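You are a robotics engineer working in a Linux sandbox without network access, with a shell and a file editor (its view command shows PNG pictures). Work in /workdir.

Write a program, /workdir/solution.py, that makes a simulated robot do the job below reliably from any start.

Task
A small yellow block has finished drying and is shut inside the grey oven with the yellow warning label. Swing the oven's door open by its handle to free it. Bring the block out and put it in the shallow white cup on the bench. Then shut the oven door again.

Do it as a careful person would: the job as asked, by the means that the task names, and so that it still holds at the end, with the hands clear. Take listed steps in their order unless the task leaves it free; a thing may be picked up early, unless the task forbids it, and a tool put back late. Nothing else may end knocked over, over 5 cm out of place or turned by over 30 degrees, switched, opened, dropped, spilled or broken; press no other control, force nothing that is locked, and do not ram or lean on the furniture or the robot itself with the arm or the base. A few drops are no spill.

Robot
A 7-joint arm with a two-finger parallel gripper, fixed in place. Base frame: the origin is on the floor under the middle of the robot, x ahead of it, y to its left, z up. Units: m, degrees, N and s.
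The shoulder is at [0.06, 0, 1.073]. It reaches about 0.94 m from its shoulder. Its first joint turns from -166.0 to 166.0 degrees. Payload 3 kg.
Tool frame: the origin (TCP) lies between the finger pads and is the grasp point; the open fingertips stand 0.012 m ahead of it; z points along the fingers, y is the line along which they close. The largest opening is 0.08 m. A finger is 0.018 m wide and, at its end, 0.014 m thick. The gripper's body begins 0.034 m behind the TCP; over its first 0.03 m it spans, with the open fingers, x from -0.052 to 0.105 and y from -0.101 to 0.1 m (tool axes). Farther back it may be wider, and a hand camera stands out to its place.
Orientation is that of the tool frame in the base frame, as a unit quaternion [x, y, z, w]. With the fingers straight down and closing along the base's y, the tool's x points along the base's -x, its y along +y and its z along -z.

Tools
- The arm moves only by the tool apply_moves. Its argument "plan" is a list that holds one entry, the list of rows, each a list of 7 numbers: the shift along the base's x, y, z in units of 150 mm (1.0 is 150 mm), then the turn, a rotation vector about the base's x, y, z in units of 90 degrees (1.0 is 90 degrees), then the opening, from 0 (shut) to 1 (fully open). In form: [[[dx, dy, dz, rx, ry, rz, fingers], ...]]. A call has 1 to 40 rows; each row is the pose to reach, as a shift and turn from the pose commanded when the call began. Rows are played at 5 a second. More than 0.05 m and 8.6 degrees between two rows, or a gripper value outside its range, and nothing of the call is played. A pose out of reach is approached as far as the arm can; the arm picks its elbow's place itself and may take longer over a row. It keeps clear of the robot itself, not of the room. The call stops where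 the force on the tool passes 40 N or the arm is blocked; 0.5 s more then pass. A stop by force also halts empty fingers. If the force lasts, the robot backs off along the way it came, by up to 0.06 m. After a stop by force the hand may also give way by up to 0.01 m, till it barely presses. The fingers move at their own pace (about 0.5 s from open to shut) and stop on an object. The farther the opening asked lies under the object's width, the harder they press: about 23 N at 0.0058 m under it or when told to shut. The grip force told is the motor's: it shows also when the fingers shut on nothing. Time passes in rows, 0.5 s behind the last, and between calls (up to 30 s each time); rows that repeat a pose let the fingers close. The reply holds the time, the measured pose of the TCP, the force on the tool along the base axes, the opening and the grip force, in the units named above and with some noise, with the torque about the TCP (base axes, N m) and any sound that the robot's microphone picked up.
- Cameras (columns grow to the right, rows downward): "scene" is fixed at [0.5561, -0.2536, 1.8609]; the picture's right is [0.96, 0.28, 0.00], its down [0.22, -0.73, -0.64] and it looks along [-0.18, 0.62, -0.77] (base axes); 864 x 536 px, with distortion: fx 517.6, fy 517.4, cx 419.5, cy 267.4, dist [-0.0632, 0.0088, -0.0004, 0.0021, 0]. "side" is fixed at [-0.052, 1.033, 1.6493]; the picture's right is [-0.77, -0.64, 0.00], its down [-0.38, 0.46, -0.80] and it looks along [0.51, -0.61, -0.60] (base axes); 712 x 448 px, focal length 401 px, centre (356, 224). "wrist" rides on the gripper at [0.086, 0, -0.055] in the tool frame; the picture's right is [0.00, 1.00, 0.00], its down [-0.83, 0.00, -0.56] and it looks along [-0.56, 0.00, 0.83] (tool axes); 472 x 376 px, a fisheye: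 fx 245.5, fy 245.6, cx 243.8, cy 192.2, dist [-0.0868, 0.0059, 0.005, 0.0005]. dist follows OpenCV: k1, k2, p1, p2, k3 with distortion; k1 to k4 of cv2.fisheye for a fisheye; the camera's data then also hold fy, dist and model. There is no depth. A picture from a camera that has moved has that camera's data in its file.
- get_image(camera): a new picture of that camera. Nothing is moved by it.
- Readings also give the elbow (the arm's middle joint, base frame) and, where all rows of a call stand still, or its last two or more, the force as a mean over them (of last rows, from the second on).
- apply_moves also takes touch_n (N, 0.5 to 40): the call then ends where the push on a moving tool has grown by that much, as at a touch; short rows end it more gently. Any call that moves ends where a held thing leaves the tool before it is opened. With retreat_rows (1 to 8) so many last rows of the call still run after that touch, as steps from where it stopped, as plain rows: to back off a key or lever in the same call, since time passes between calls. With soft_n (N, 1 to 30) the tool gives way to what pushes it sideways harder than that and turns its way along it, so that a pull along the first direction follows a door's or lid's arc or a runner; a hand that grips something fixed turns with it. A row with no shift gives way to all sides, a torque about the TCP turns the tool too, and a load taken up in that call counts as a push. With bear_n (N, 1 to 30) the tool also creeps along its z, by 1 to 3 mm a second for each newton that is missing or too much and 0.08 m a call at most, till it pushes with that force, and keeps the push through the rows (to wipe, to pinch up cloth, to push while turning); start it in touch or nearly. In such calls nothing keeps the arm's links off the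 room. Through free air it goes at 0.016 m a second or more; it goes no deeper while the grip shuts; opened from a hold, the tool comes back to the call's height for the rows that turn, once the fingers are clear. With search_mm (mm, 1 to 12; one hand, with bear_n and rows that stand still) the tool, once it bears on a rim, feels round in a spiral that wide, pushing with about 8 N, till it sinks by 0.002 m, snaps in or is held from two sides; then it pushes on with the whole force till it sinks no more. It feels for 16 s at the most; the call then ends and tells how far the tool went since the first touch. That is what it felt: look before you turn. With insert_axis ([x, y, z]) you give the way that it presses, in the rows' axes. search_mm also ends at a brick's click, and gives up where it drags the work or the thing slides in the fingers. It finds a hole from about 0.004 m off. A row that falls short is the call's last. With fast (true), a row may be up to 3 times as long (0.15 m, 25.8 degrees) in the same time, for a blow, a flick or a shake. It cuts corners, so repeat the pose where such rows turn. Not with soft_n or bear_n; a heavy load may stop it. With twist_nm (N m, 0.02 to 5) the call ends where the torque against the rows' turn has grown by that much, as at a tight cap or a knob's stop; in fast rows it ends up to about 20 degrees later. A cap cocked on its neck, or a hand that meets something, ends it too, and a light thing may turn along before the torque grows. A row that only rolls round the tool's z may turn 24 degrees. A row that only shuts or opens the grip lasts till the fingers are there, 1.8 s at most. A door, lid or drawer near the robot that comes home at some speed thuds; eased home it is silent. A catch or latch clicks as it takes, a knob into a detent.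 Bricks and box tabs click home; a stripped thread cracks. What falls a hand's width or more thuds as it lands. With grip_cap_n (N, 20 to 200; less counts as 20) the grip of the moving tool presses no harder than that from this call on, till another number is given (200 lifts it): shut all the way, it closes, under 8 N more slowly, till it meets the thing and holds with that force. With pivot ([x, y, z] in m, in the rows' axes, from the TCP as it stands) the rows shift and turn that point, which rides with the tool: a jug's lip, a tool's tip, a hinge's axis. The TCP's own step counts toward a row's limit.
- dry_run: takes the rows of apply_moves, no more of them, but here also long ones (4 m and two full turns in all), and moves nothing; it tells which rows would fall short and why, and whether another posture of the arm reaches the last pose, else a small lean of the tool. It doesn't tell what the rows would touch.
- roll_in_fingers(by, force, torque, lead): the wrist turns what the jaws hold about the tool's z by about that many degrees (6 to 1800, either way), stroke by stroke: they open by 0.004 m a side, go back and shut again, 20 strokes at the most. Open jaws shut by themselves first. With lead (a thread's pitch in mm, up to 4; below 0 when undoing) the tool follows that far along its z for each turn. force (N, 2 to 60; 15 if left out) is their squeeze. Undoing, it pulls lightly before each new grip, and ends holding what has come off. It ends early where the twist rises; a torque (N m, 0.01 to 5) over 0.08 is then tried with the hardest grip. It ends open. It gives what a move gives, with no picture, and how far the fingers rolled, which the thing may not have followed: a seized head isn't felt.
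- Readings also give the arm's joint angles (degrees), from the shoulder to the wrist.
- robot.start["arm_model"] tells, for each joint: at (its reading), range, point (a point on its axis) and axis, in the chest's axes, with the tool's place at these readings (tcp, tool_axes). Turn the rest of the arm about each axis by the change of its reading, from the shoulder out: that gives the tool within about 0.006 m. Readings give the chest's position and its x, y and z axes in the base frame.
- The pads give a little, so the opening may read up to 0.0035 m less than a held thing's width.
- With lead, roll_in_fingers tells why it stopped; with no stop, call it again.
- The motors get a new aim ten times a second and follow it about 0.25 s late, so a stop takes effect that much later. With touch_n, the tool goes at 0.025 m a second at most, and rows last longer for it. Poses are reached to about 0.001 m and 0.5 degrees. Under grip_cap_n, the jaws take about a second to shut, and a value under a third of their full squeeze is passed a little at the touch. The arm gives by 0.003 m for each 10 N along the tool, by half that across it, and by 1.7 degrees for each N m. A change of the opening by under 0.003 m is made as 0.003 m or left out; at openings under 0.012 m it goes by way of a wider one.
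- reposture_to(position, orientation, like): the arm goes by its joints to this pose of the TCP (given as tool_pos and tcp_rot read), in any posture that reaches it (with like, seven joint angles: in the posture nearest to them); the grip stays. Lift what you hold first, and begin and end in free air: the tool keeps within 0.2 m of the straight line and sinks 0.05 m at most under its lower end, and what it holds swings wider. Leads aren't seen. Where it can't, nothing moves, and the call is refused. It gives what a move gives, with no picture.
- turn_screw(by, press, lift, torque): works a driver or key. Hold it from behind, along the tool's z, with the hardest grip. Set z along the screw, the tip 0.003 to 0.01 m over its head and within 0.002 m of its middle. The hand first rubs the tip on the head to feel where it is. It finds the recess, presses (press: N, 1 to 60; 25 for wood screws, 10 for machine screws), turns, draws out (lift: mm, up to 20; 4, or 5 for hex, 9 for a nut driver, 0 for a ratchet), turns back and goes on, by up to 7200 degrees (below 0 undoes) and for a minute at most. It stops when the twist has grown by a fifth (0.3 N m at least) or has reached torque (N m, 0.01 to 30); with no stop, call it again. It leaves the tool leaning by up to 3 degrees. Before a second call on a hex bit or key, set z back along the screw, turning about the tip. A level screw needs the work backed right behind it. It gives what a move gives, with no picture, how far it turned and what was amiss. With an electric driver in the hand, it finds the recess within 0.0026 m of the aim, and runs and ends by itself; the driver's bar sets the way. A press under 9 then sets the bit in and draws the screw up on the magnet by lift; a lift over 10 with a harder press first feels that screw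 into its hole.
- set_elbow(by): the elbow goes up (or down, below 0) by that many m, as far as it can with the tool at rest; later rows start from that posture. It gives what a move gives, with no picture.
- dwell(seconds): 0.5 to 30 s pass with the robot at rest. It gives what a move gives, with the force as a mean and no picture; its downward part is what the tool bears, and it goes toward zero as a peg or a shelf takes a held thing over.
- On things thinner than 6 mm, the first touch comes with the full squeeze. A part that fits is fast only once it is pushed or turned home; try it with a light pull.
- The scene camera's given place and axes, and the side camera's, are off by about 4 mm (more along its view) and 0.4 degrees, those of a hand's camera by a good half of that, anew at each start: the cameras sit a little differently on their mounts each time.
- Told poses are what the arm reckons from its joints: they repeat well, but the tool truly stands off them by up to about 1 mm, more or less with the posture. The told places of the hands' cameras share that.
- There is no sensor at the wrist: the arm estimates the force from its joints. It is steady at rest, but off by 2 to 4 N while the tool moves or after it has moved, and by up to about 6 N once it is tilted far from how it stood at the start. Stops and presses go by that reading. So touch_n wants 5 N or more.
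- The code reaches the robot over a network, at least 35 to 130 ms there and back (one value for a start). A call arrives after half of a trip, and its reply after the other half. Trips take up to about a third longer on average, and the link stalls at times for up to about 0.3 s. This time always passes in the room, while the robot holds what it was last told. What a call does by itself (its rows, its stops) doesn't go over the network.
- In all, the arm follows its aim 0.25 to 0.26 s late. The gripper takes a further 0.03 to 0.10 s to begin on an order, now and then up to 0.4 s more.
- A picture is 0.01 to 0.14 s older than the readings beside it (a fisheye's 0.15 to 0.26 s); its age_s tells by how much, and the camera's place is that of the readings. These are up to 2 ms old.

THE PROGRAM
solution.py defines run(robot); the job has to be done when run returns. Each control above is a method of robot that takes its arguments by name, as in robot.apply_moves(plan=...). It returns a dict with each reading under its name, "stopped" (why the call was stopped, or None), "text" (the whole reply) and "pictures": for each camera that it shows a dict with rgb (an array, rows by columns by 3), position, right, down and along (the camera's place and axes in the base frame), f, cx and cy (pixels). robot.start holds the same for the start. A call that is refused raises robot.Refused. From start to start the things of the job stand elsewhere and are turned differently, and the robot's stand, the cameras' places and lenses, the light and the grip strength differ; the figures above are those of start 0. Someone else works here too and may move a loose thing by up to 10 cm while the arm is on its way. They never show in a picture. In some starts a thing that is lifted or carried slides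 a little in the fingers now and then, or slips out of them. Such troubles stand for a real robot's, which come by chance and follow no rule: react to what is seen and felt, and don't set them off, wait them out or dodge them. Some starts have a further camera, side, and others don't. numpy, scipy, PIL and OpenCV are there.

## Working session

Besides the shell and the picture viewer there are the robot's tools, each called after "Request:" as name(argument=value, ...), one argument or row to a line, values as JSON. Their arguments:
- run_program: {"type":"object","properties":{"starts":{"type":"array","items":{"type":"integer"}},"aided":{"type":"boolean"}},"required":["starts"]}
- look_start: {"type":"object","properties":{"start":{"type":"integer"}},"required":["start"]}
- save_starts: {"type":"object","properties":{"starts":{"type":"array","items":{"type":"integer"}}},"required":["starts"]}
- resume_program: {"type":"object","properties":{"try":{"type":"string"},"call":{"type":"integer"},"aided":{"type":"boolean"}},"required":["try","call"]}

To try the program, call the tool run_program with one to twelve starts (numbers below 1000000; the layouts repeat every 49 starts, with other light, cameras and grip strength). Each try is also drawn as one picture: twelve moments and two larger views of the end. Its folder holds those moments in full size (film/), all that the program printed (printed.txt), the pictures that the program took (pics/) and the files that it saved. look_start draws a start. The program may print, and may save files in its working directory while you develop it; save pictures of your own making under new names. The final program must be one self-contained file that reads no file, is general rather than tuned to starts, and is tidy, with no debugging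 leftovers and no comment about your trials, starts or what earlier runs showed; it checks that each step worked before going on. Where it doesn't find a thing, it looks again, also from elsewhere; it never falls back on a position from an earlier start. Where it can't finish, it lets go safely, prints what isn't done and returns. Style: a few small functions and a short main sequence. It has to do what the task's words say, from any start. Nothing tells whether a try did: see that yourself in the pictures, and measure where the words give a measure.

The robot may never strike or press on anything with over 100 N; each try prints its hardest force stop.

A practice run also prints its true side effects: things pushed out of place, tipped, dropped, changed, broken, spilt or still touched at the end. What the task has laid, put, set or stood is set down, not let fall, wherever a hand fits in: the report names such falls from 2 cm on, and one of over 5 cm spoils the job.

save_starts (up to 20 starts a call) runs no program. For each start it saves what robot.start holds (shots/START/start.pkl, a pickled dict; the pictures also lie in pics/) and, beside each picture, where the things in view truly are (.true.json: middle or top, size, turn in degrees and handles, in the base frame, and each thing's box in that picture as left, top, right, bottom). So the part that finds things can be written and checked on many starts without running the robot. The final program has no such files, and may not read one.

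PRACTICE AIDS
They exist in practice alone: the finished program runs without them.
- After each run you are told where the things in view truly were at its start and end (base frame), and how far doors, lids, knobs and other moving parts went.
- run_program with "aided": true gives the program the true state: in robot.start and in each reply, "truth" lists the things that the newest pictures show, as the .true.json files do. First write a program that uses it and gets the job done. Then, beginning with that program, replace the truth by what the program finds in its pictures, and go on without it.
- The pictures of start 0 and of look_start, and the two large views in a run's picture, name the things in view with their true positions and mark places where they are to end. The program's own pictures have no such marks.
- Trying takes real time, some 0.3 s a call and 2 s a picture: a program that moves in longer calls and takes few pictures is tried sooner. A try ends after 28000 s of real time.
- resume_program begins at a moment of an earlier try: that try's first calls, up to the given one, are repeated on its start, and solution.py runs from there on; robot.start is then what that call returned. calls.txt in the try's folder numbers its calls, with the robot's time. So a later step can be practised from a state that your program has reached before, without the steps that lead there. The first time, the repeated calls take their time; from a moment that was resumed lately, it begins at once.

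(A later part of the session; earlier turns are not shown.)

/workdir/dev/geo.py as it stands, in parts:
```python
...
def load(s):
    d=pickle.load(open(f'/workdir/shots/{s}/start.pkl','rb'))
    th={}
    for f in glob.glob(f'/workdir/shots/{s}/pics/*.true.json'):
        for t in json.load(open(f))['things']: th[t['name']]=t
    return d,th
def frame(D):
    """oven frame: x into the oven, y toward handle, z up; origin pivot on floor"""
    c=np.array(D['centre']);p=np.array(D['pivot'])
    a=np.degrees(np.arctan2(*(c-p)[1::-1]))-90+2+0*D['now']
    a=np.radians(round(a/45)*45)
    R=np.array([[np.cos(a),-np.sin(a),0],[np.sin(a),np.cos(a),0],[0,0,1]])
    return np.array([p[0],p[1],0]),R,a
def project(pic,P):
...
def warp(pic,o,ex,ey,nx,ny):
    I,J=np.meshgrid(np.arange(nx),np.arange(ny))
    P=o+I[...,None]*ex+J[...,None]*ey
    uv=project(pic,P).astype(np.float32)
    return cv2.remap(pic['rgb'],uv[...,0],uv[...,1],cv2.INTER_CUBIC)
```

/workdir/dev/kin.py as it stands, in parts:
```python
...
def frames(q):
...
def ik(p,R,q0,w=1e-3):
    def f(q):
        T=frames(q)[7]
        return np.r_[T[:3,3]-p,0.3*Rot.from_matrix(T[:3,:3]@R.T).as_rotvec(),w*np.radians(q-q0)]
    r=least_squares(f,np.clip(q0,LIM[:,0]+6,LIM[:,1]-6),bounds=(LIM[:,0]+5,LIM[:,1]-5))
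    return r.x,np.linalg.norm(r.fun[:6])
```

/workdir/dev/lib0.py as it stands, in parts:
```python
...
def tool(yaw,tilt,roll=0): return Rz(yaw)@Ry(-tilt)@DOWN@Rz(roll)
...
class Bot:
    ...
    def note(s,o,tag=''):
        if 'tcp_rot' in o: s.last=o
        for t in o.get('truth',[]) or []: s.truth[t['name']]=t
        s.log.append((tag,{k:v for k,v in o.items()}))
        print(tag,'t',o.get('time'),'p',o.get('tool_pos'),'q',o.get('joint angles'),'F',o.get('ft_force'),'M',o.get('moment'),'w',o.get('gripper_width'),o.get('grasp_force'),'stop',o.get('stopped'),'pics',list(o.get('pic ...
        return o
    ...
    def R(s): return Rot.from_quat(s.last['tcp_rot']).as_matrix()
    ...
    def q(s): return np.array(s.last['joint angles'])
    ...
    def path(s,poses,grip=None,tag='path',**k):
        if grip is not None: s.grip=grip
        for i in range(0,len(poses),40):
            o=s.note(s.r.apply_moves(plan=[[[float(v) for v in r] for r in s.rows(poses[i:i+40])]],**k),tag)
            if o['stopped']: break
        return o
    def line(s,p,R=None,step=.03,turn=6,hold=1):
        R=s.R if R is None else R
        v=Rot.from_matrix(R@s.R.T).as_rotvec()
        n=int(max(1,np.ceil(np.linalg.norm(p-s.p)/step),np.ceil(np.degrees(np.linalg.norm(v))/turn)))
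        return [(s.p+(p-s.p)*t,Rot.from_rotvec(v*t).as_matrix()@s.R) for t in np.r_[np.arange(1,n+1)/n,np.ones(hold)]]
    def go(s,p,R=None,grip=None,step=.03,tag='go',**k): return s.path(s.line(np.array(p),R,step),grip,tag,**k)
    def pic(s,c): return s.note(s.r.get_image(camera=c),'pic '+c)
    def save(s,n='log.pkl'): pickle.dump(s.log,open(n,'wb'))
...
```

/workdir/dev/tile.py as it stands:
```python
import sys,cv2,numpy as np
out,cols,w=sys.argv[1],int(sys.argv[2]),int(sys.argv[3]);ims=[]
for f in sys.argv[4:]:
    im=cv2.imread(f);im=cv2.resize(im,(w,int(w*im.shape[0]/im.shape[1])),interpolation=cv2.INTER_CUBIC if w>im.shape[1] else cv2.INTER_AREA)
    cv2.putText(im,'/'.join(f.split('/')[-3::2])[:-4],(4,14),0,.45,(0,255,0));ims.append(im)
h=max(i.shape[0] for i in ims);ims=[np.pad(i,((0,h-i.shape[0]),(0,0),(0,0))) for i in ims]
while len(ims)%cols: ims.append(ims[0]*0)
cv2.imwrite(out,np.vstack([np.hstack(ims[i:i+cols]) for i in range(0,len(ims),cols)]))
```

```bash
cd /workdir; grep -v "^chest\|^{'\|^pic " runs/006_start0/printed.txt | cut -c1-200 | head -22; P=runs/006_start0/pics; ls $P | grep png | tr '\n' ' '; python3 dev/tile.py dev/t.png 4 472 $(ls $P/*wrist.png | tail -11)
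```

```text
 t 27.7 p [0.5573, 0.0459, 1.3602] q [40.1, 17.1, -64.5, 64.0, 46.7, 132.0, -123.6] F [-0.6, 2.7, -1.8] M [-0.07, 0.1, -0.13] w 0.048 0.0 stop None pics []
rep t 30.5 p [0.3478, 0.4467, 1.3598] q [59.6, -19.2, -0.2, 106.8, -8.3, 63.6, -163.6] F [1.4, 1.6, -0.9] M [-0.01, 0.2, -0.22] w 0.048 0.0 stop None pics []
  asked [  59.9606  -19.2909   -0.4662  106.8891   -8.2083   63.4273 -163.7413] 1.7273509502410889
time: 30.5
tool_pos: [0.3478, 0.4467, 1.3598]
tcp_rot: [0.893, 0.369, 0.239, -0.097]
ft_force: [1.4, 1.6, -0.9]
moment: [-0.01, 0.2, -0.22]
gripper_width: 0.048
grasp_force: 0.0
joint angles: [59.6, -19.2, -0.2, 106.8, -8.3, 63.6, -163.6]
elbow: [0.0471, -0.023, 1.3989]
6.449132114658413e-05
rep t 32.8 p [0.4825, 0.4672, 1.1501] q [42.2, -1.7, -1.5, 129.8, -49.4, -4.5, -133.5] F [1.8, 3.4, 0.3] M [0.07, 0.3, -0.13] w 0.048 0.1 stop None pics []
  asked [  44.4284   -1.6623   -3.7245  129.6911  -49.6802   -4.5409 -132.9644] 1.964160680770874
go t 34.6 p [0.5245, 0.5111, 1.1003] q [34.7, 14.9, 6.7, 103.8, -126.9, -3.1, -56.1] F [1.4, 3.2, 0.0] M [-0.01, 0.27, -0.17] w 0.08 0.0 stop None pics []
go t 36.2 p [0.4684, 0.5664, 1.0997] q [44.2, 13.9, 4.6, 107.4, -110.9, 4.1, -68.1] F [0.8, 2.0, -0.3] M [0.06, 0.08, -0.14] w 0.08 0.0 stop None pics []
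go t 38.4 p [0.56, 0.4745, 1.0998] q [20.1, 16.7, 19.0, 100.6, -142.8, -5.0, -44.9] F [1.7, 1.7, -0.2] M [0.16, 0.22, -0.12] w 0.08 0.0 stop None pics []
go t 40.0 p [0.5451, 0.5319, 1.05] q [28.2, 23.7, 16.0, 98.3, -137.5, 1.6, -49.3] F [1.4, 2.2, 0.2] M [0.02, 0.22, -0.13] w 0.08 0.1 stop None pics []
go t 42.2 p [0.5458, 0.5312, 1.1696] q [35.7, 12.2, 5.3, 109.7, -59.1, -3.1, -124.3] F [0.8, 2.8, -1.3] M [0.04, 0.06, -0.15] w 0.08 0.0 stop None pics []
go t 44.8 p [0.4043, 0.6021, 1.1208] q [41.3, 9.6, 17.9, 114.3, -46.5, 16.7, -126.8] F [1.4, 1.8, -1.8] M [0.2, 0.08, -0.05] w 0.08 0.2 stop None pics []
go t 46.8 p [0.3485, 0.6306, 1.0193] q [46.4, 19.1, 20.3, 111.0, -37.6, 26.7, -130.5] F [1.2, -0.9, -0.4] M [0.22, 0.04, -0.02] w 0.08 0.0 stop None pics []
033_wrist.png 034_scene.png 035_side.png 037_wrist.png 039_wrist.png 042_wrist.png 044_wrist.png 046_wrist.png 049_wrist.png 051_wrist.png 053_wrist.png 056_wrist.png 058_wrist.png 059_scene.png 060_side.png 062_scene.png 063_side.png 
```

View /workdir/dev/t.png

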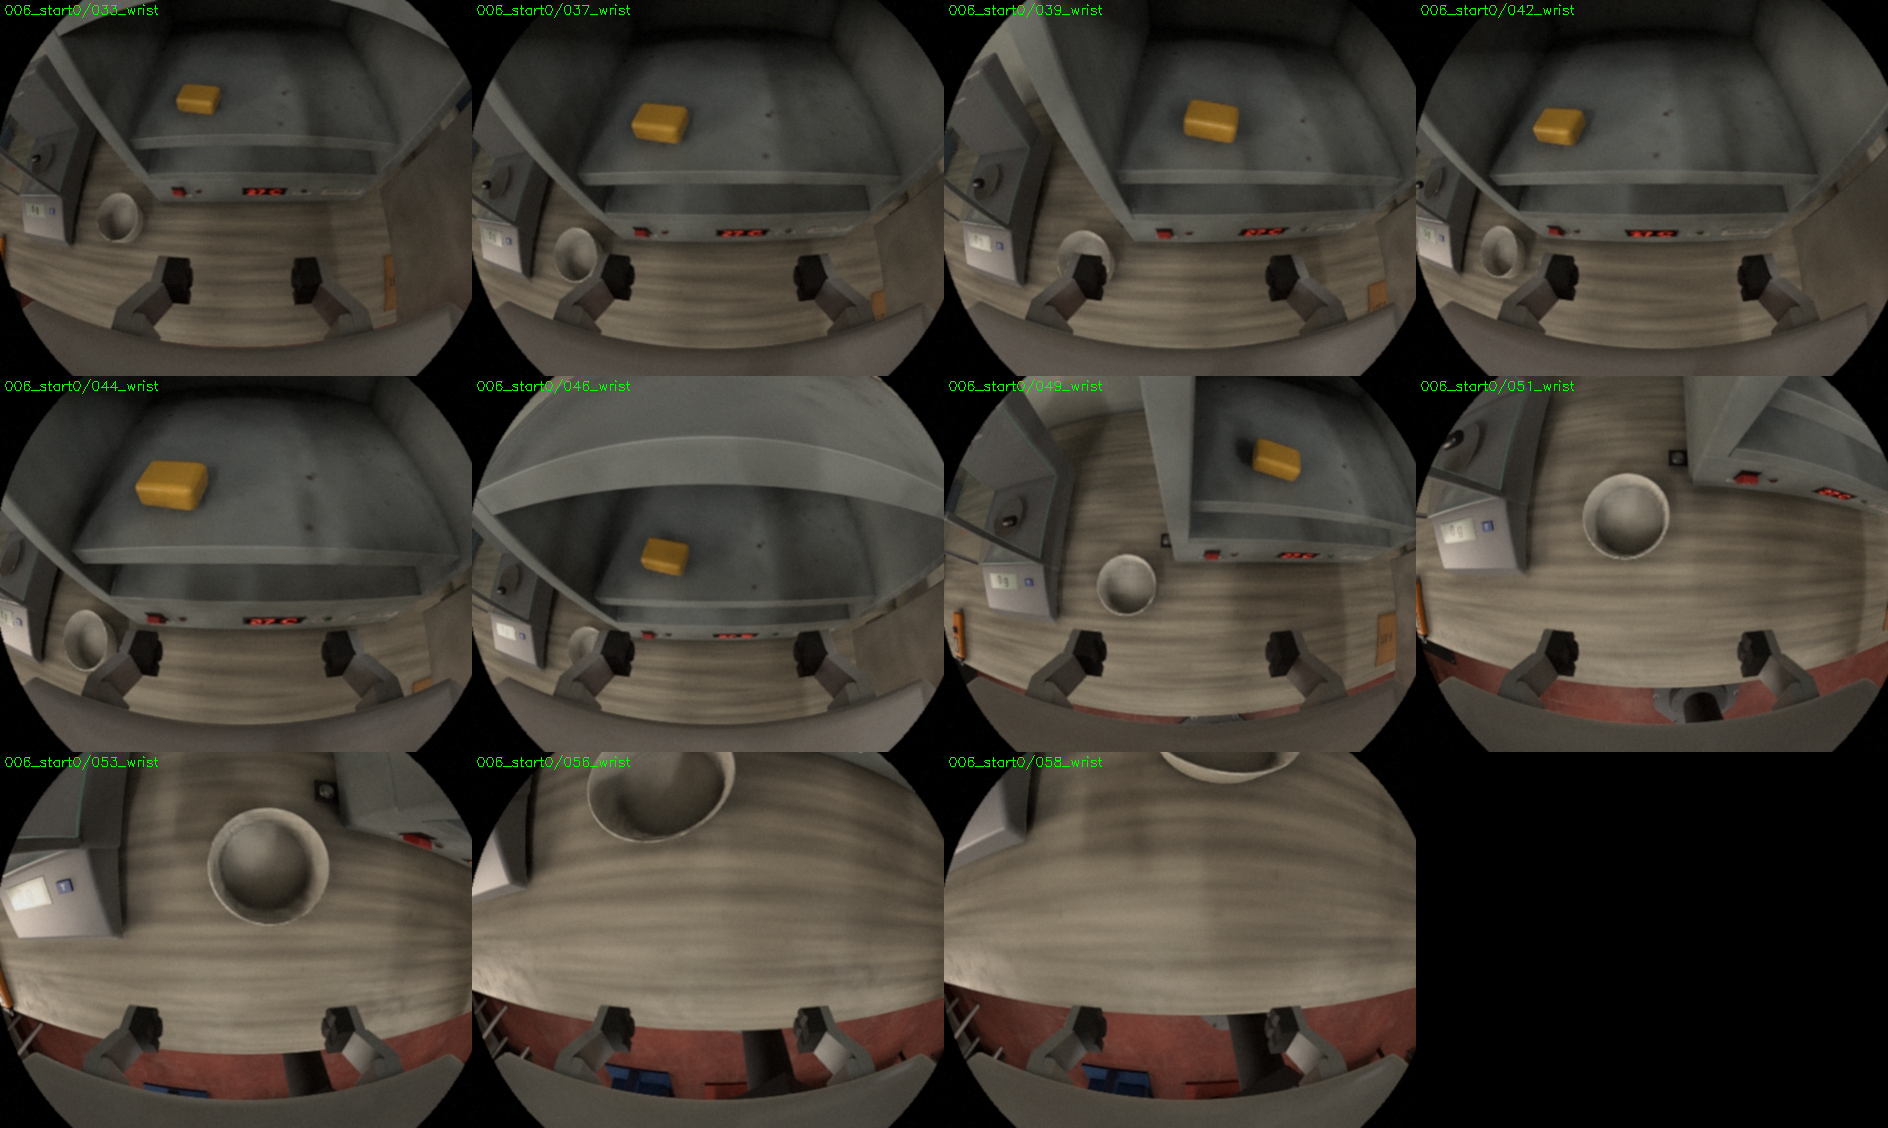

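```bash
cd /workdir; cat > dev/ov.py <<'E'
from geo import *
import itertools
def rd(f):
    p=json.load(open(f[:-4]+'.json'));p={k:(np.array(v) if isinstance(v,list) else v) for k,v in p.items()};p['rgb']=cv2.imread(f)[:,:,::-1].copy();return p
def canvas(p,k,gam=.7):
    im=cv2.resize(p['rgb'][:,:,::-1],None,fx=k,fy=k,interpolation=cv2.INTER_CUBIC)
    return (255*(im/255.)**gam).astype(np.uint8)
def poly(im,p,P,k,col=(0,255,0)):
    P=np.asarray(P);ok=(P-p['position'])@p['along']>.02
    uv=(project(p,P)+.5)*k-.5
    for i in range(len(P)-1):
        if ok[i] and ok[i+1] and np.abs(uv[i:i+2]).max()<5000: cv2.line(im,tuple((uv[i]*16).astype(int)),tuple((uv[i+1]*16).astype(int)),col,1,cv2.LINE_AA,4)
def box(im,p,lo,hi,o,R,k,col=(0,255,0)):
    C=[np.array(c) for c in itertools.product(*zip(lo,hi))]
    for a,b in itertools.combinations(C,2):
        if (a!=b).sum()==1: poly(im,p,o+np.linspace(a,b,30)@R.T,k,col)
def ring(im,p,c,r,k,col=(0,0,255)):
    t=np.linspace(0,2*np.pi,60);poly(im,p,np.array(c)+r*np.c_[np.cos(t),np.sin(t),0*t],k,col)
def ray(p,uv):
    from scipy.optimize import least_squares
    Rc=np.array([p['right'],p['down'],p['along']])
    f=lambda a:project(p,p['position']+np.r_[a,1]@Rc)-uv
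    d=np.r_[least_squares(f,[0,0]).x,1]@Rc;return d/np.linalg.norm(d)
def tri(obs):
    A=np.zeros((3,3));b=np.zeros(3)
    for p,uv in obs:
        d=ray(p,np.array(uv,float));M=np.eye(3)-np.outer(d,d);A+=M;b+=M@p['position']
    return np.linalg.solve(A,b)
E
cat > dev/o1.py <<'E'
from ov import *
o=np.array([.758,.39,0]);a=np.radians(45);R=np.array([[np.cos(a),-np.sin(a),0],[np.sin(a),np.cos(a),0],[0,0,1]])
ims=[]
for n in ['033','039','044','046','049','053']:
    p=rd(f'../runs/006_start0/pics/{n}_wrist.png');k=1.35;im=canvas(p,k)
    box(im,p,[.02,0,.805],[.36,.42,1.23],o,R,k)
    box(im,p,[.02,.03,.93],[.33,.39,1.2],o,R,k,(255,255,0))
    box(im,p,[.03,.03,1.01],[.33,.39,1.02],o,R,k,(255,0,255))
    ring(im,p,[.385,.721,.846],.047,k)
    ims.append(im)
cv2.imwrite('t.png',np.vstack([np.hstack(ims[:3]),np.hstack(ims[3:])]))
E
cd dev; python3 o1.py; python3 - <<'E'
import pickle
L=pickle.load(open('../runs/006_start0/log.pkl','rb'))
S=set()
for t,o in L:
    for x in o.get('truth',[]):
        x={k:v for k,v in x.items() if k!='box'}
        if str(x) not in S: S.add(str(x));print(x)
E
```

```text
{'name': 'drying oven door', 'centre': [0.616, 0.232, 1.073], 'handles': [[0.541, 0.076, 1.14]], 'moves': 'turns', 'axis': [0.0, 0.0, 1.0], 'pivot': [0.758, 0.39, 0.915], 'now': 94.9, 'shut_open': [0.0, 110.0]}
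{'name': 'glue cup', 'top': [0.385, 0.721, 0.804], 'size': [0.063, 0.063], 'yaw': -179.0}
{'name': 'drying oven power switch', 'centre': [0.511, 0.652, 0.864], 'handles': [[0.508, 0.649, 0.864]], 'moves': 'turns', 'axis': [-0.71, 0.71, 0.0], 'pivot': [0.513, 0.654, 0.865], 'now': -12.0, 'shut_open': [-12.0, 12.0]}
{'name': 'glue cup', 'centre': [0.385, 0.721, 0.823], 'size': [0.1, 0.098, 0.045], 'yaw': -179.0, 'tilt': 0, 'foot_top_z': [0.8, 0.845]}
{'name': 'glue block', 'centre': [0.597, 0.659, 1.032], 'size': [0.05, 0.035, 0.025], 'yaw': -58.0, 'tilt': 0, 'foot_top_z': [1.02, 1.045]}
{'name': 'sample balance side door', 'centre': [0.36, 0.91, 0.992], 'handles': [[0.333, 0.859, 0.998]], 'moves': 'slides', 'axis': [0.71, 0.71, 0.0], 'now': 0.0, 'shut_open': [0.0, 0.108]}
{'name': 'sample balance tare button', 'centre': [0.247, 0.855, 0.861], 'handles': [[0.247, 0.855, 0.862]], 'moves': 'slides', 'axis': [0.27, 0.27, -0.93], 'now': -0.0, 'shut_open': [0.0, 0.002]}
{'name': 'board sample', 'centre': [0.72, 0.182, 0.802], 'size': [0.13, 0.13, 0.004], 'yaw': -45.0, 'tilt': 0, 'foot_top_z': [0.8, 0.804]}
{'name': 'balance pan', 'centre': [0.29, 0.983, 0.893], 'size': [0.09, 0.09, 0.016], 'yaw': -45.0, 'tilt': 0, 'foot_top_z': [0.885, 0.901]}
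```

View /workdir/dev/t.png

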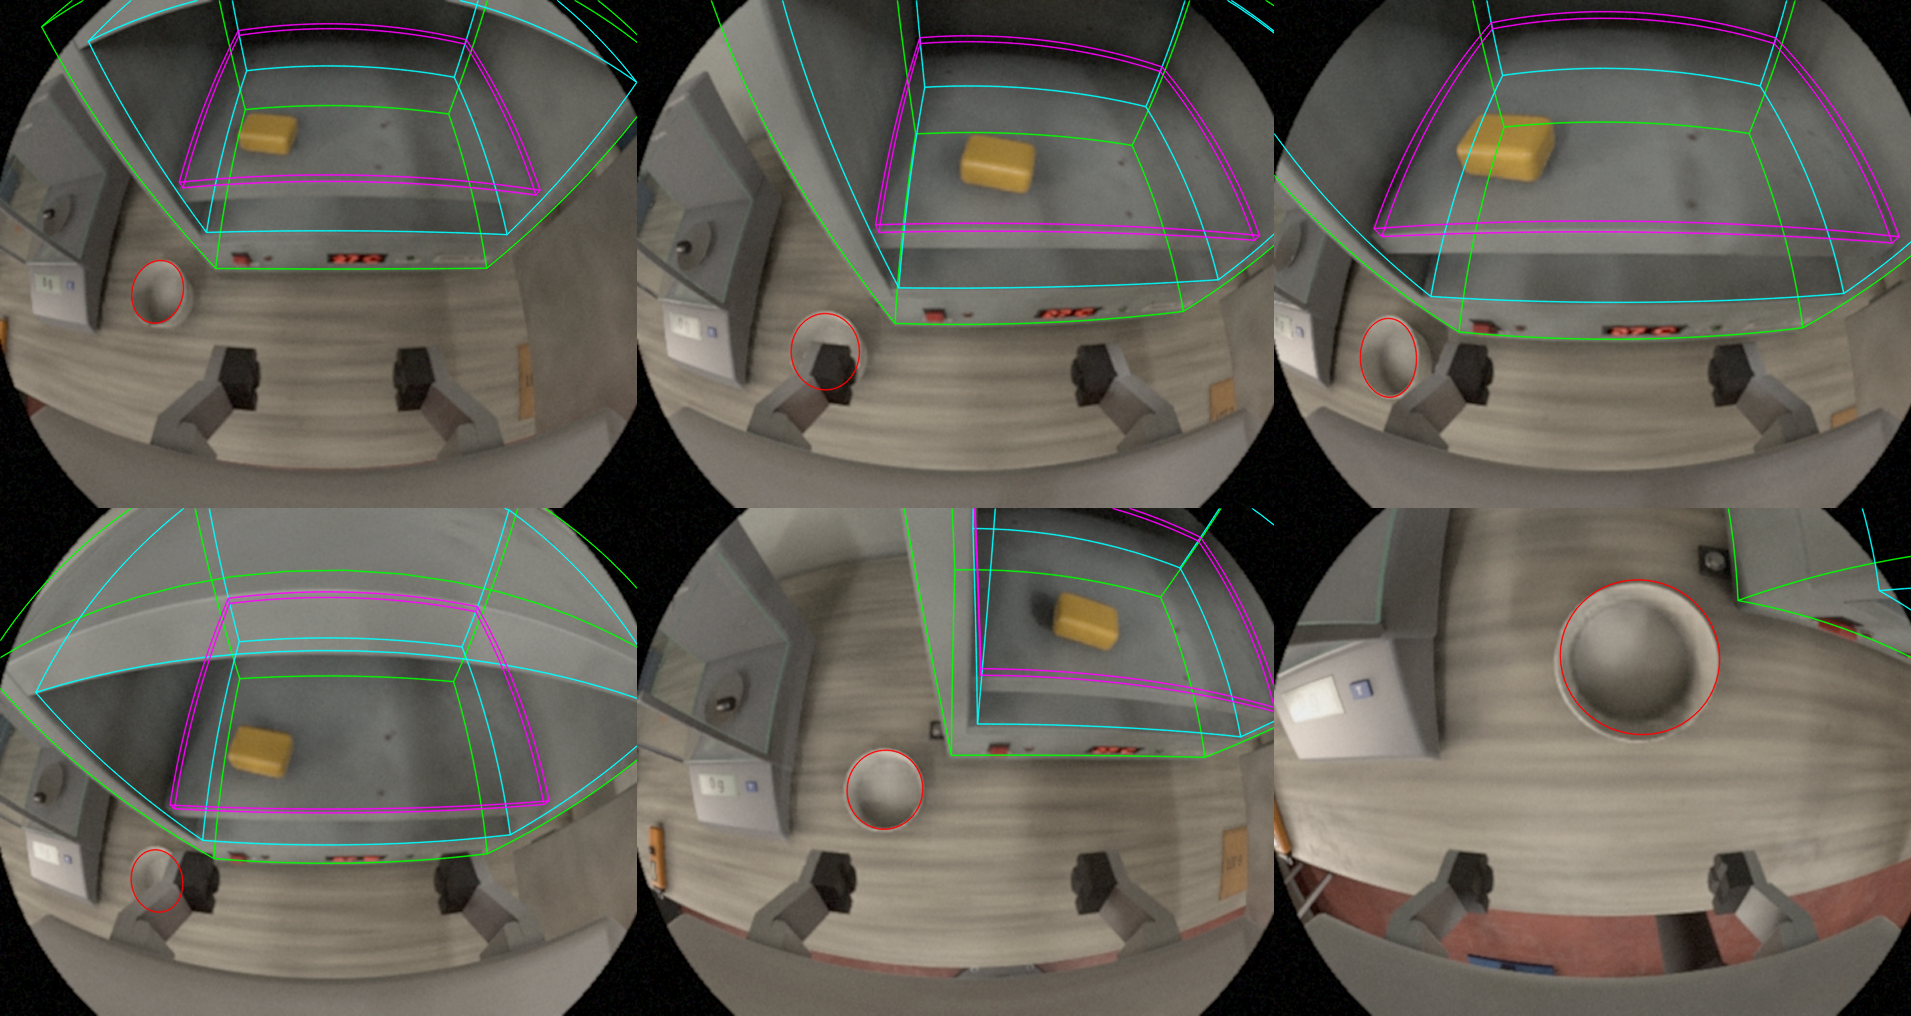

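```bash
cd /workdir/dev; cat > o2.py <<'E'
from ov import *
ims=[]
for s,c in [(26,'scene'),(34,'scene'),(8,'side'),(28,'scene')]:
    d,th=load(s);o,R,a=frame(th['drying oven door']);p=d['pictures'][c];k=960/p['rgb'].shape[1];im=canvas(p,k,.8)
    box(im,p,[.018,0,.805],[.40,.42,1.228],o,R,k)
    box(im,p,[-.27,-.9,.77],[.48,1.9,.8],o,R,k,(255,255,0))
    box(im,p,[-.13,.62,.8],[.2,.83,.89],o,R,k,(255,0,255))
    box(im,p,[-.03,.62,.8],[.2,.83,1.12],o,R,k,(255,0,255))
    box(im,p,[.22,-.1,1.4],[.48,1.4,1.43],o,R,k,(0,255,255))
    box(im,p,[-.03,-.65,.8],[.33,-.27,.97],o,R,k,(0,0,255))
    box(im,p,[-.04,1.1,.8],[.35,1.5,1.15],o,R,k,(0,0,255))
    box(im,p,[-.25,-.2,.7],[.17,.2,.74],0,np.eye(3),k,(255,0,0))
    box(im,p,[-.23,.13,.74],[-.17,.19,1.6],0,np.eye(3),k,(255,0,0))
    ims.append(im[:595])
cv2.imwrite('t.png',np.vstack([np.hstack(ims[:2]),np.hstack(ims[2:])]))
E
python3 o2.py
```

```text
(no output)
```

View /workdir/dev/t.png

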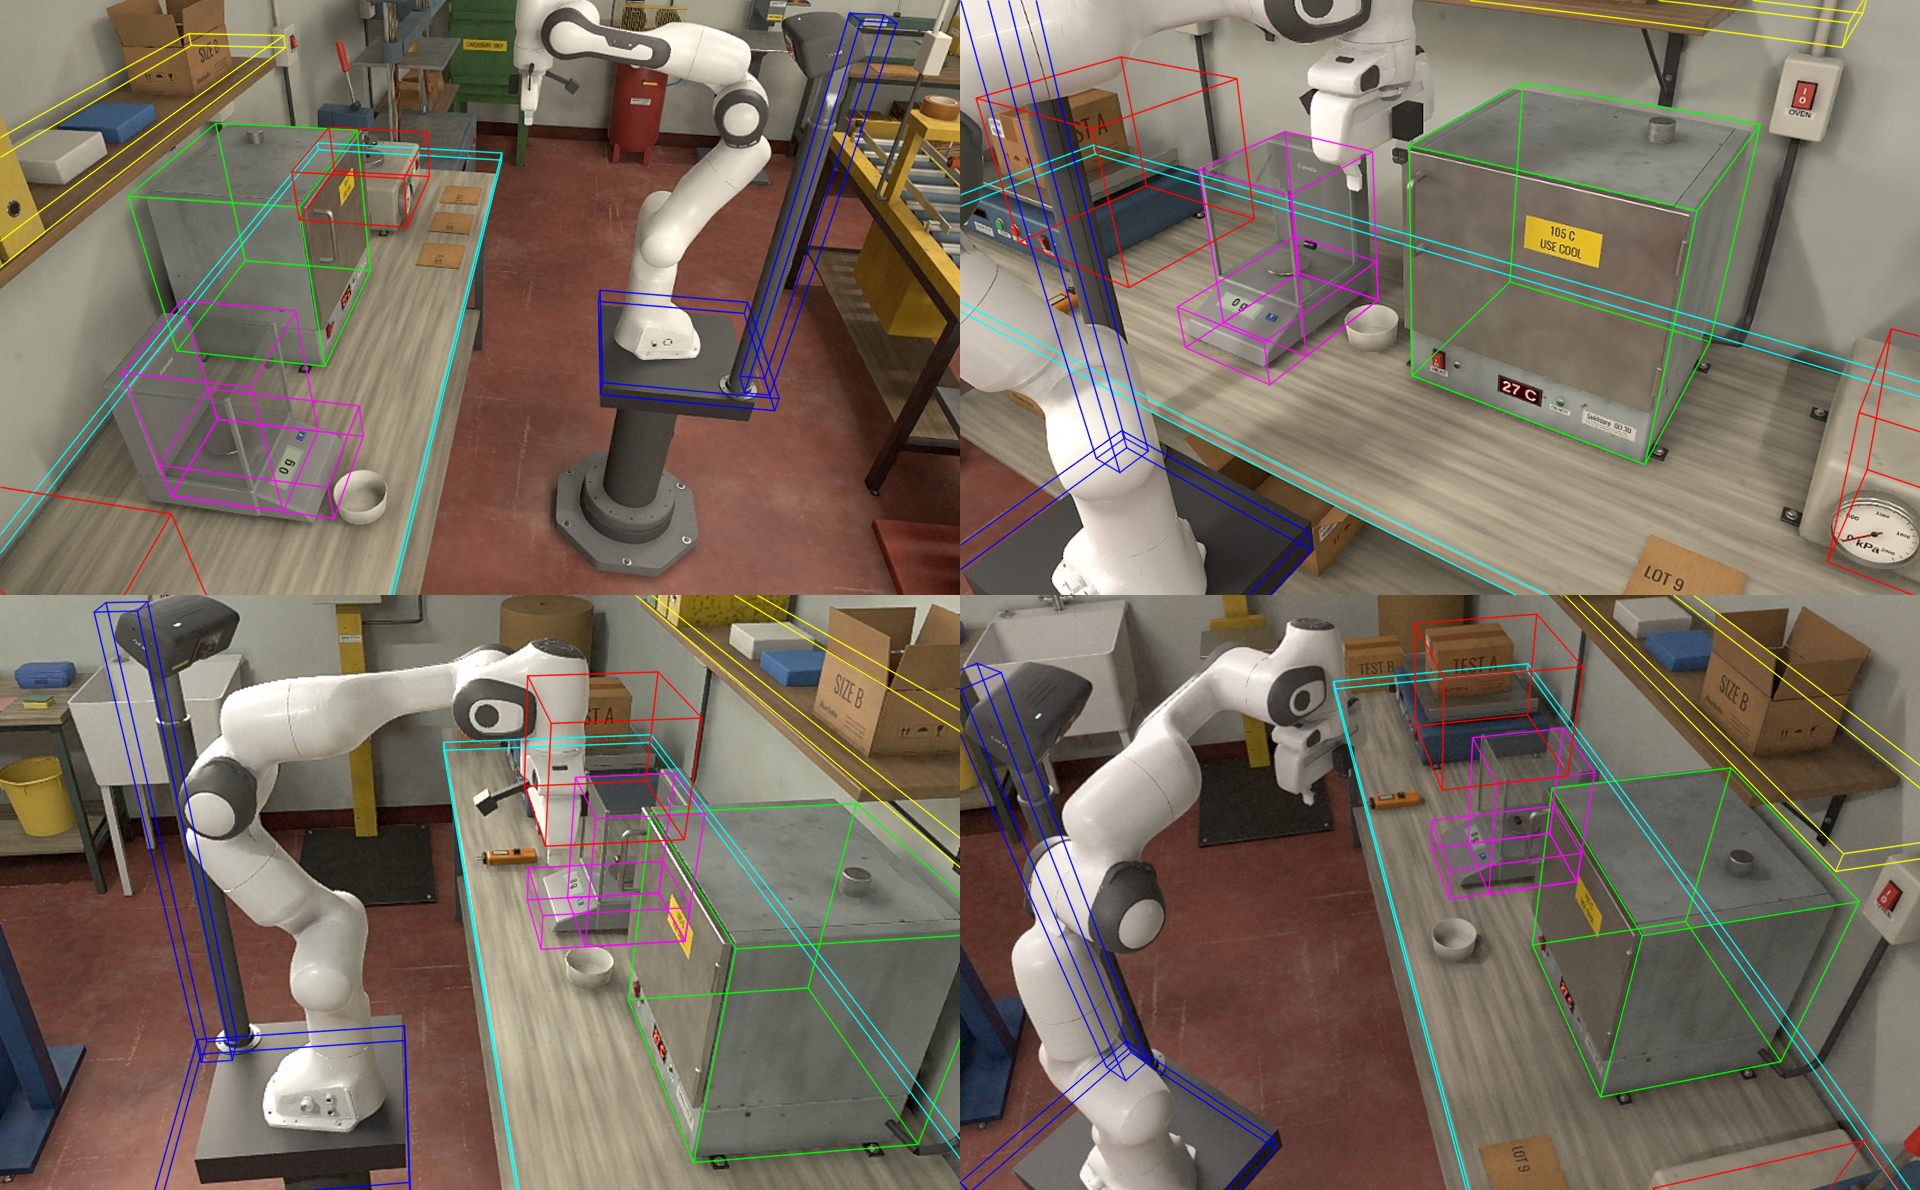

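```bash
cd /workdir/dev; cat > o3.py <<'E'
from ov import *
D=[load(s) for s in range(60)]
def med(o0,ex,ey,nx,ny,sel=lambda c:True):
    st=[]
    for d,th in D:
        o,R,a=frame(th['drying oven door'])
        for c in('scene','side'):
            p=d['pictures'][c]
            if not sel((p['position']-o)@R):continue
            I,J=np.meshgrid(np.arange(nx),np.arange(ny));P=o+(np.array(o0)+I[...,None]*np.array(ex)+J[...,None]*np.array(ey))@R.T
            uv=project(p,P).astype(np.float32);q=(P-p['position']);z=q@p['along']
            ok=(z>.55*np.linalg.norm(q,axis=-1))&(uv[...,0]>0)&(uv[...,0]<p['rgb'].shape[1]-1)&(uv[...,1]>0)&(uv[...,1]<p['rgb'].shape[0]-1)
            im=cv2.remap(p['rgb'],uv[...,0],uv[...,1],cv2.INTER_LINEAR).astype(np.float16);im[~ok]=np.nan;st.append(im)
    st=np.array(st);m=np.zeros((ny,nx,3),np.uint8)
    for j in range(0,ny,20): m[j:j+20]=np.nan_to_num(np.nanmedian(st[:,j:j+20].astype(np.float32),0))
    m=(255*(m[:,:,::-1]/255.)**.75).astype(np.uint8).copy()
    for i in range(0,nx,40): cv2.line(m,(i,0),(i,6),(0,255,0));cv2.putText(m,'%.1f'%((np.array(o0)+i*np.array(ex))@np.abs(np.sign(ex))),(i,16),0,.33,(0,255,0))
    for j in range(0,ny,40): cv2.line(m,(0,j),(6,j),(0,255,0));cv2.putText(m,'%.1f'%((np.array(o0)+j*np.array(ey))@np.abs(np.sign(ey))),(8,j+4),0,.33,(0,255,0))
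    return m
r=.0025
A=med([.5,1.5,.8],[0,-r,0],[-r,0,0],900,360)
B=med([.5,1.5,1.12],[0,-r,0],[-r,0,0],900,360)
C=med([-.02,1.5,1.6],[0,-r,0],[0,0,-r],900,360)
E=med([.24,1.5,1.6],[0,-r,0],[0,0,-r],900,360)
F=med([.5,.63,1.6],[-r,0,0],[0,0,-r],900,360,lambda c:c[1]<.3)
G=med([.5,1.5,1.35],[0,-r,0],[-r,0,0],900,360)
cv2.imwrite('t.png',np.vstack([np.hstack([A,B]),np.hstack([C,E]),np.hstack([F,G])]))
E
python3 o3.py 2>/dev/null
```

```text
(no output)
```

View /workdir/dev/t.png

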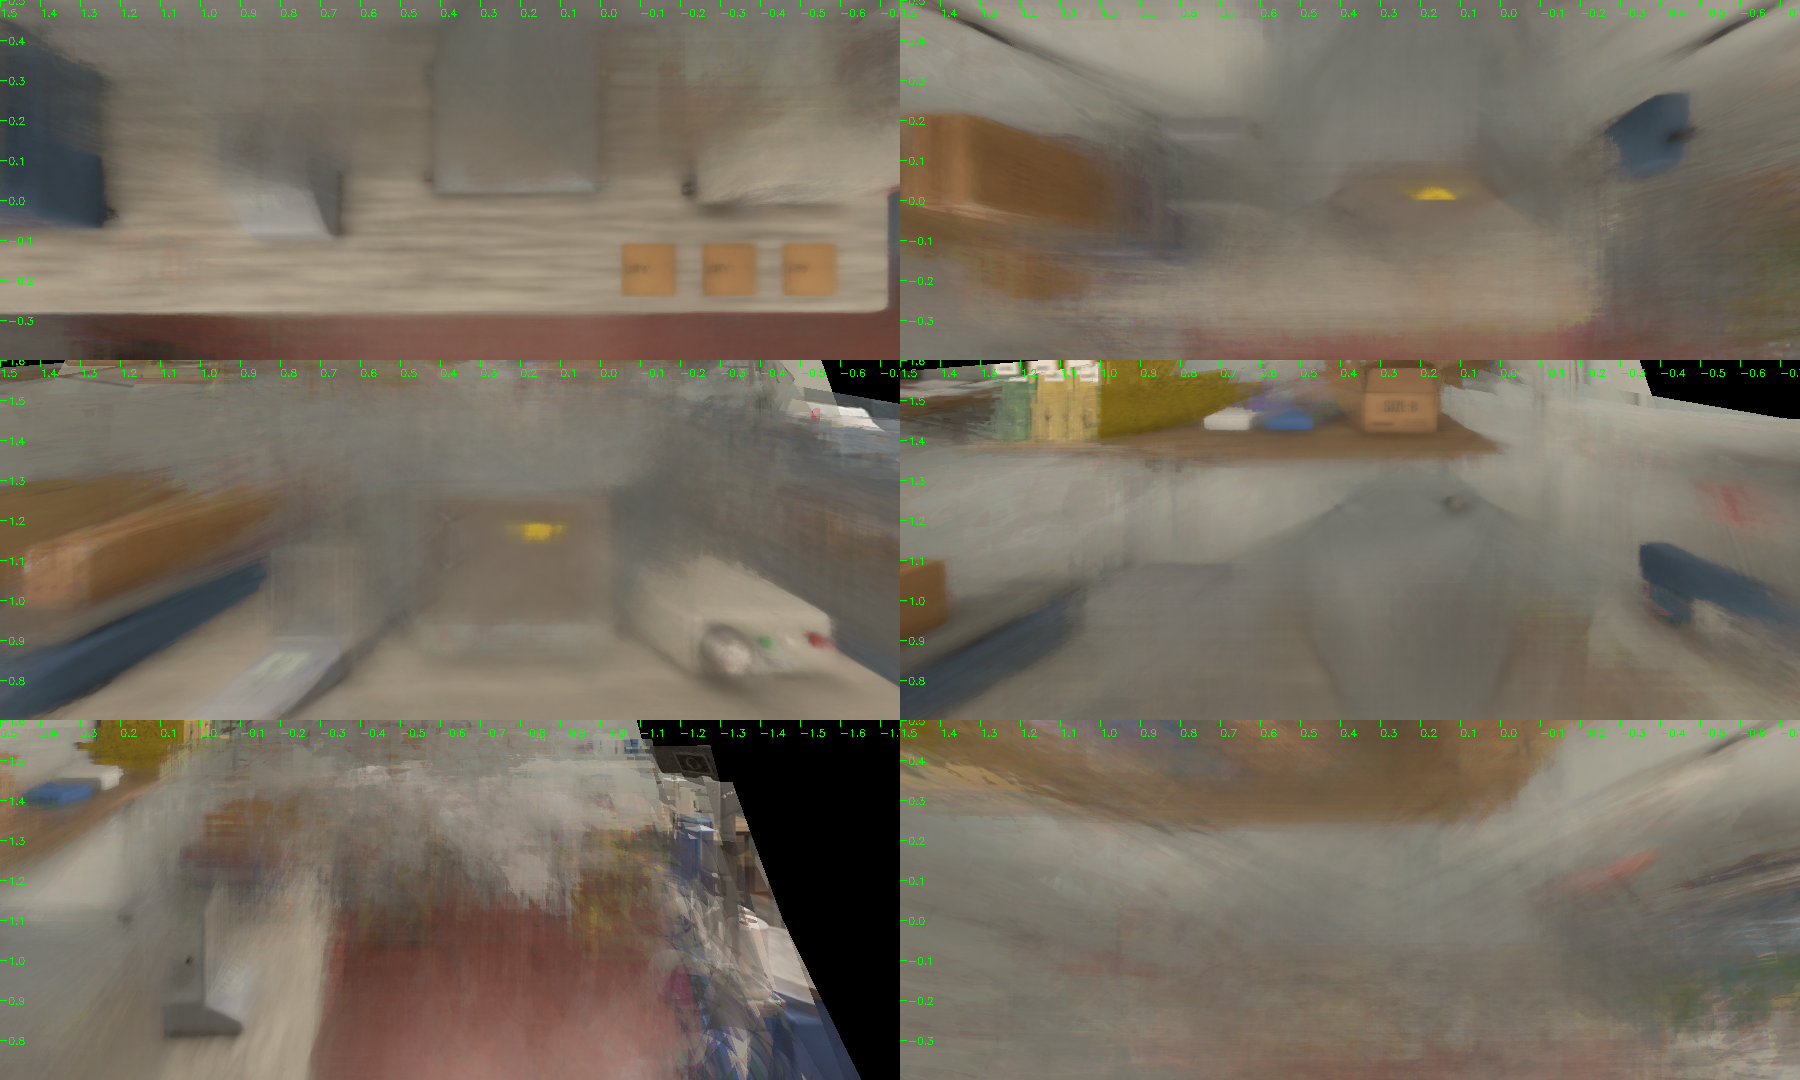

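```bash
cd /workdir/dev; cat > o4.py <<'E'
from ov import *
ims=[]
for s in range(49):
    d,th=load(s);o,R,a=frame(th['drying oven door'])
    best=max(('scene','side'),key=lambda c:(lambda v:v[2]/np.linalg.norm(v))(d['pictures'][c]['position']-(o+R@[-.1,.6,.8])))
    im=warp(d['pictures'][best],o+R@[.25,1.05,.83],R@[0,-.003,0],R@[-.003,0,0],270,190)[:,:,::-1].copy()
    cv2.rectangle(im,(int((1.05-.85)/.003),int((.25-.22)/.003)),(int((1.05-.65)/.003),int((.25+.09)/.003)),(0,255,0))
    cv2.putText(im,str(s),(3,15),0,.5,(0,255,0));ims.append(im)
cv2.imwrite('t.png',np.vstack([np.hstack(ims[i:i+7]) for i in range(0,49,7)]))
for s in (42,57,58):
    d,th=load(s);o,R,a=frame(th['drying oven door'])
    for k,t in th.items(): print(s,k,((np.array(t.get('centre',t.get('top')))-o)@R).round(3))
E
python3 o4.py
```

```text
42 drying oven door [0.007 0.212 1.073]
42 glue cup [-0.142  0.508  0.804]
42 drying oven power switch [0.011 0.361 0.864]
42 small made-up carton [0.307 0.25  1.47 ]
57 drying oven door [0.007 0.212 1.073]
57 glue cup [-0.052  0.491  0.804]
57 sample balance side door [0.086 0.649 0.992]
58 drying oven door [0.007 0.212 1.073]
58 glue cup [-0.067  0.598  0.804]
58 sample balance side door [0.086 0.649 0.992]
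58 drying oven power switch [0.011 0.361 0.864]
58 small made-up carton front flap [0.232 0.25  1.554]
58 foam sample [0.307 0.53  1.435]
```

View /workdir/dev/t.png

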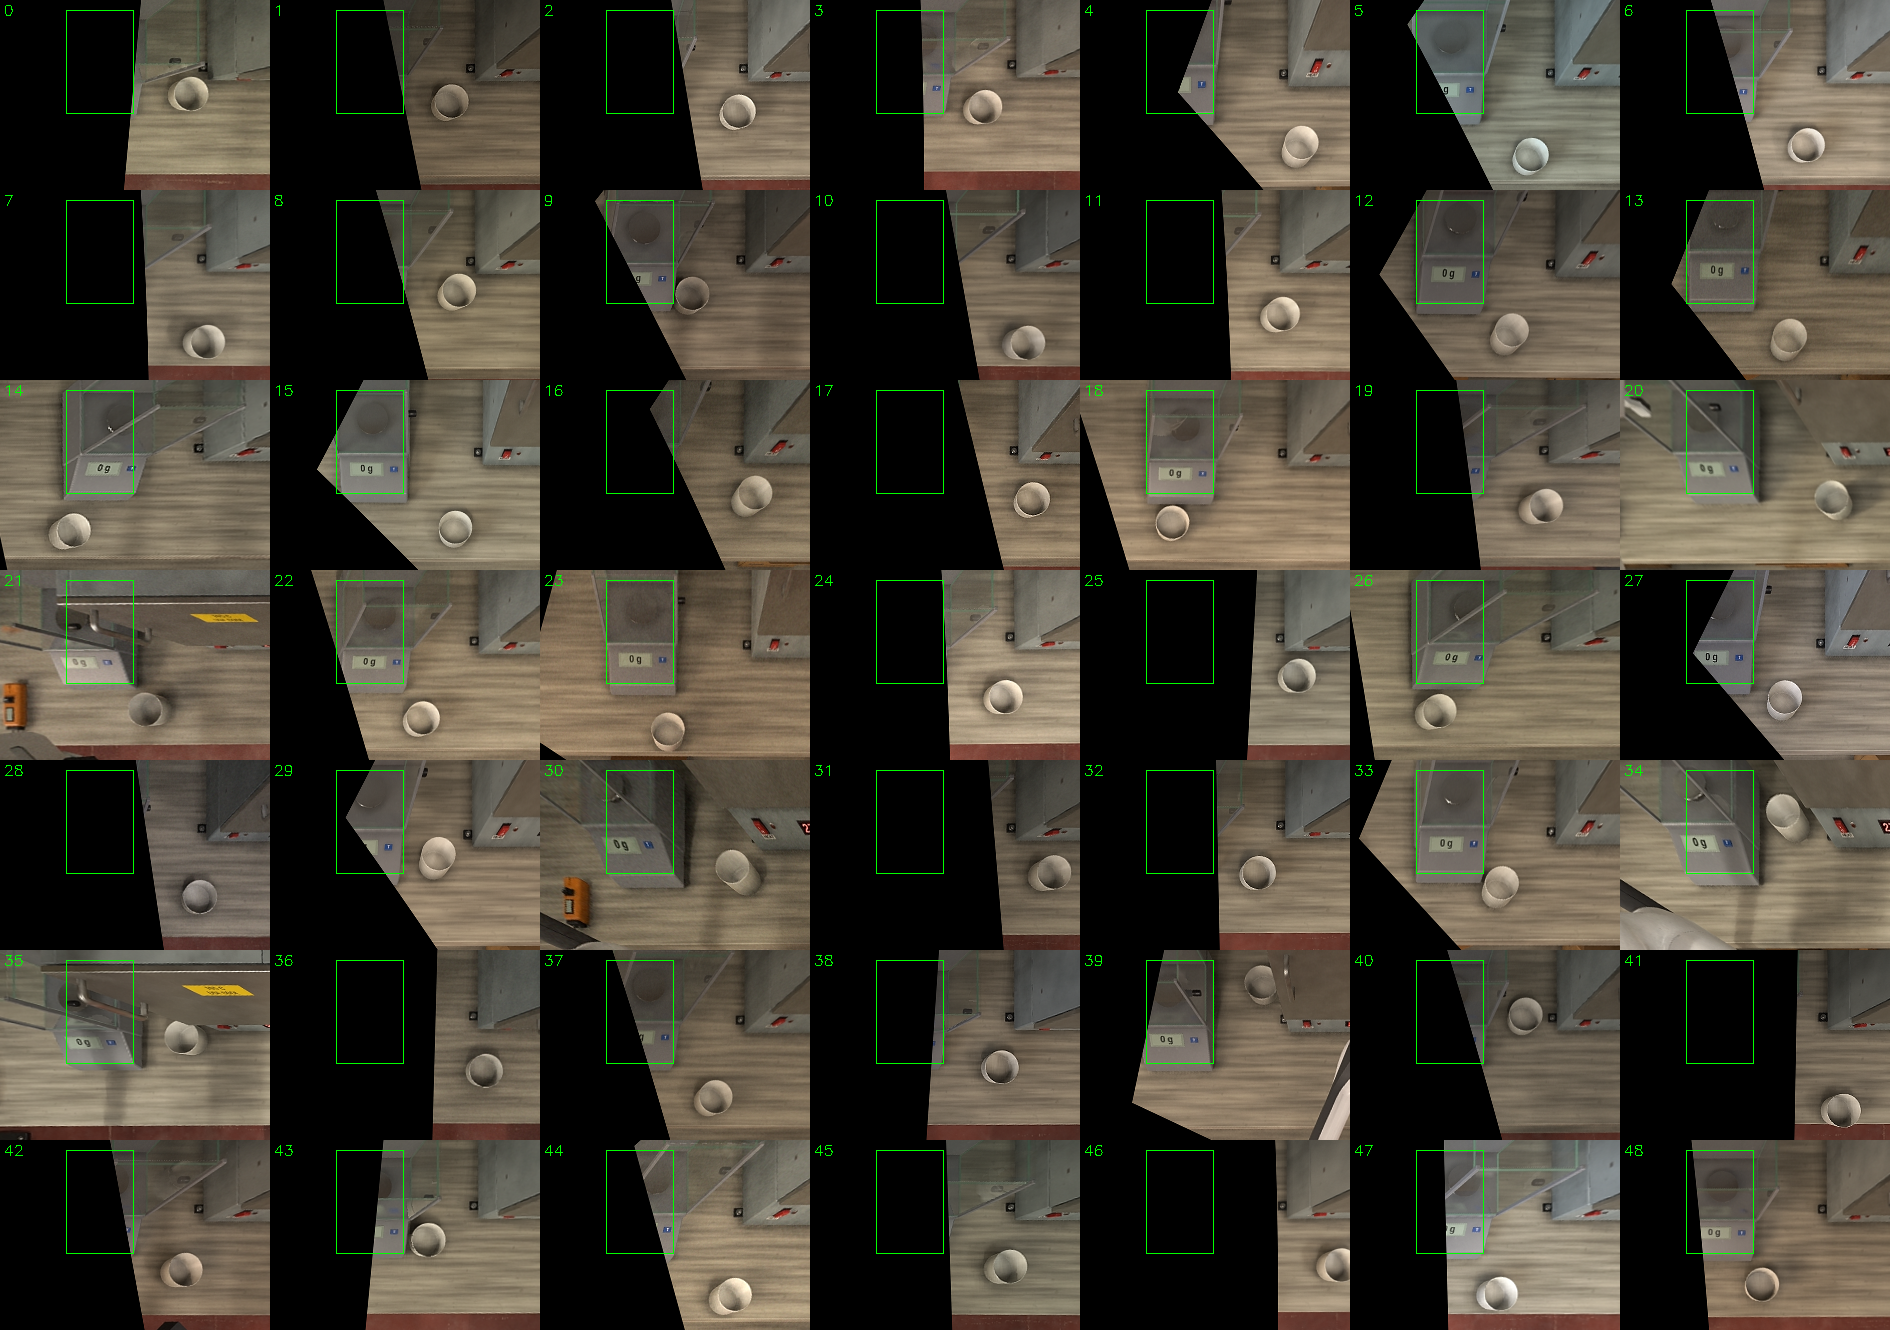

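```bash
cd /workdir; cat > dev/e3.py <<'E'
def run(robot):
    b=Bot(robot);rng=np.random.default_rng(0)
    sc=robot.start['pictures']['scene'];c=sc['position']+.42*sc['along']
    print(c,sc['along'],sc['right'])
    def rep(q):
        T=frames(q)[7]
        try: b.note(robot.reposture_to(position=list(T[:3,3]),orientation=list(Rot.from_matrix(T[:3,:3]).as_quat()),like=[float(v) for v in q]),'rep');print('  asked',q)
        except robot.Refused as e: print('refused',e)
    try:
        # tool z = picture down, so the hand is seen square on
        z=sc['down'];z=np.array([z[0],z[1],z[2]]);yaw=np.degrees(np.arctan2(*sc['along'][1::-1]))
        tl=np.degrees(np.arccos(-z[2]))
        for roll in (0,90,180,-90):
            R=tool(yaw,-tl,roll)
            sols=[ik(c+.06*z,R,np.r_[b.q[:6],j]) for j in (-150,-50,60)];q,e=min(sols,key=lambda s:s[1]);print(e)
            rep(q)
            b.path([(b.p,b.R)]*3,grip=1 if roll!=180 else .4);b.pic('scene');b.pic('side')
        rep(np.array([10,-30,0,110,0,80,0.]))
        for k in range(60):
            qn=np.array([rng.uniform(-40,60),rng.uniform(-50,0),rng.uniform(-50,50),rng.uniform(90,140),rng.uniform(-120,120),rng.uniform(-25,120),rng.uniform(-190,100)])
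            T=frames(qn)[7]
            if T[0,3]>.55 or T[0,3]<.25 or T[2,3]<1.15: continue
            rep(qn)
            for j in range(5):
                p=b.p+rng.normal(size=3)*.03;R=Rot.from_rotvec(rng.normal(size=3)*.12).as_matrix()@b.R
                b.go(p,R,step=[.01,.04][j%2],tag='data')
    finally: b.save()
E
cat dev/lib0.py dev/kin.py dev/e3.py > solution.py
```

```text
(no output)
```

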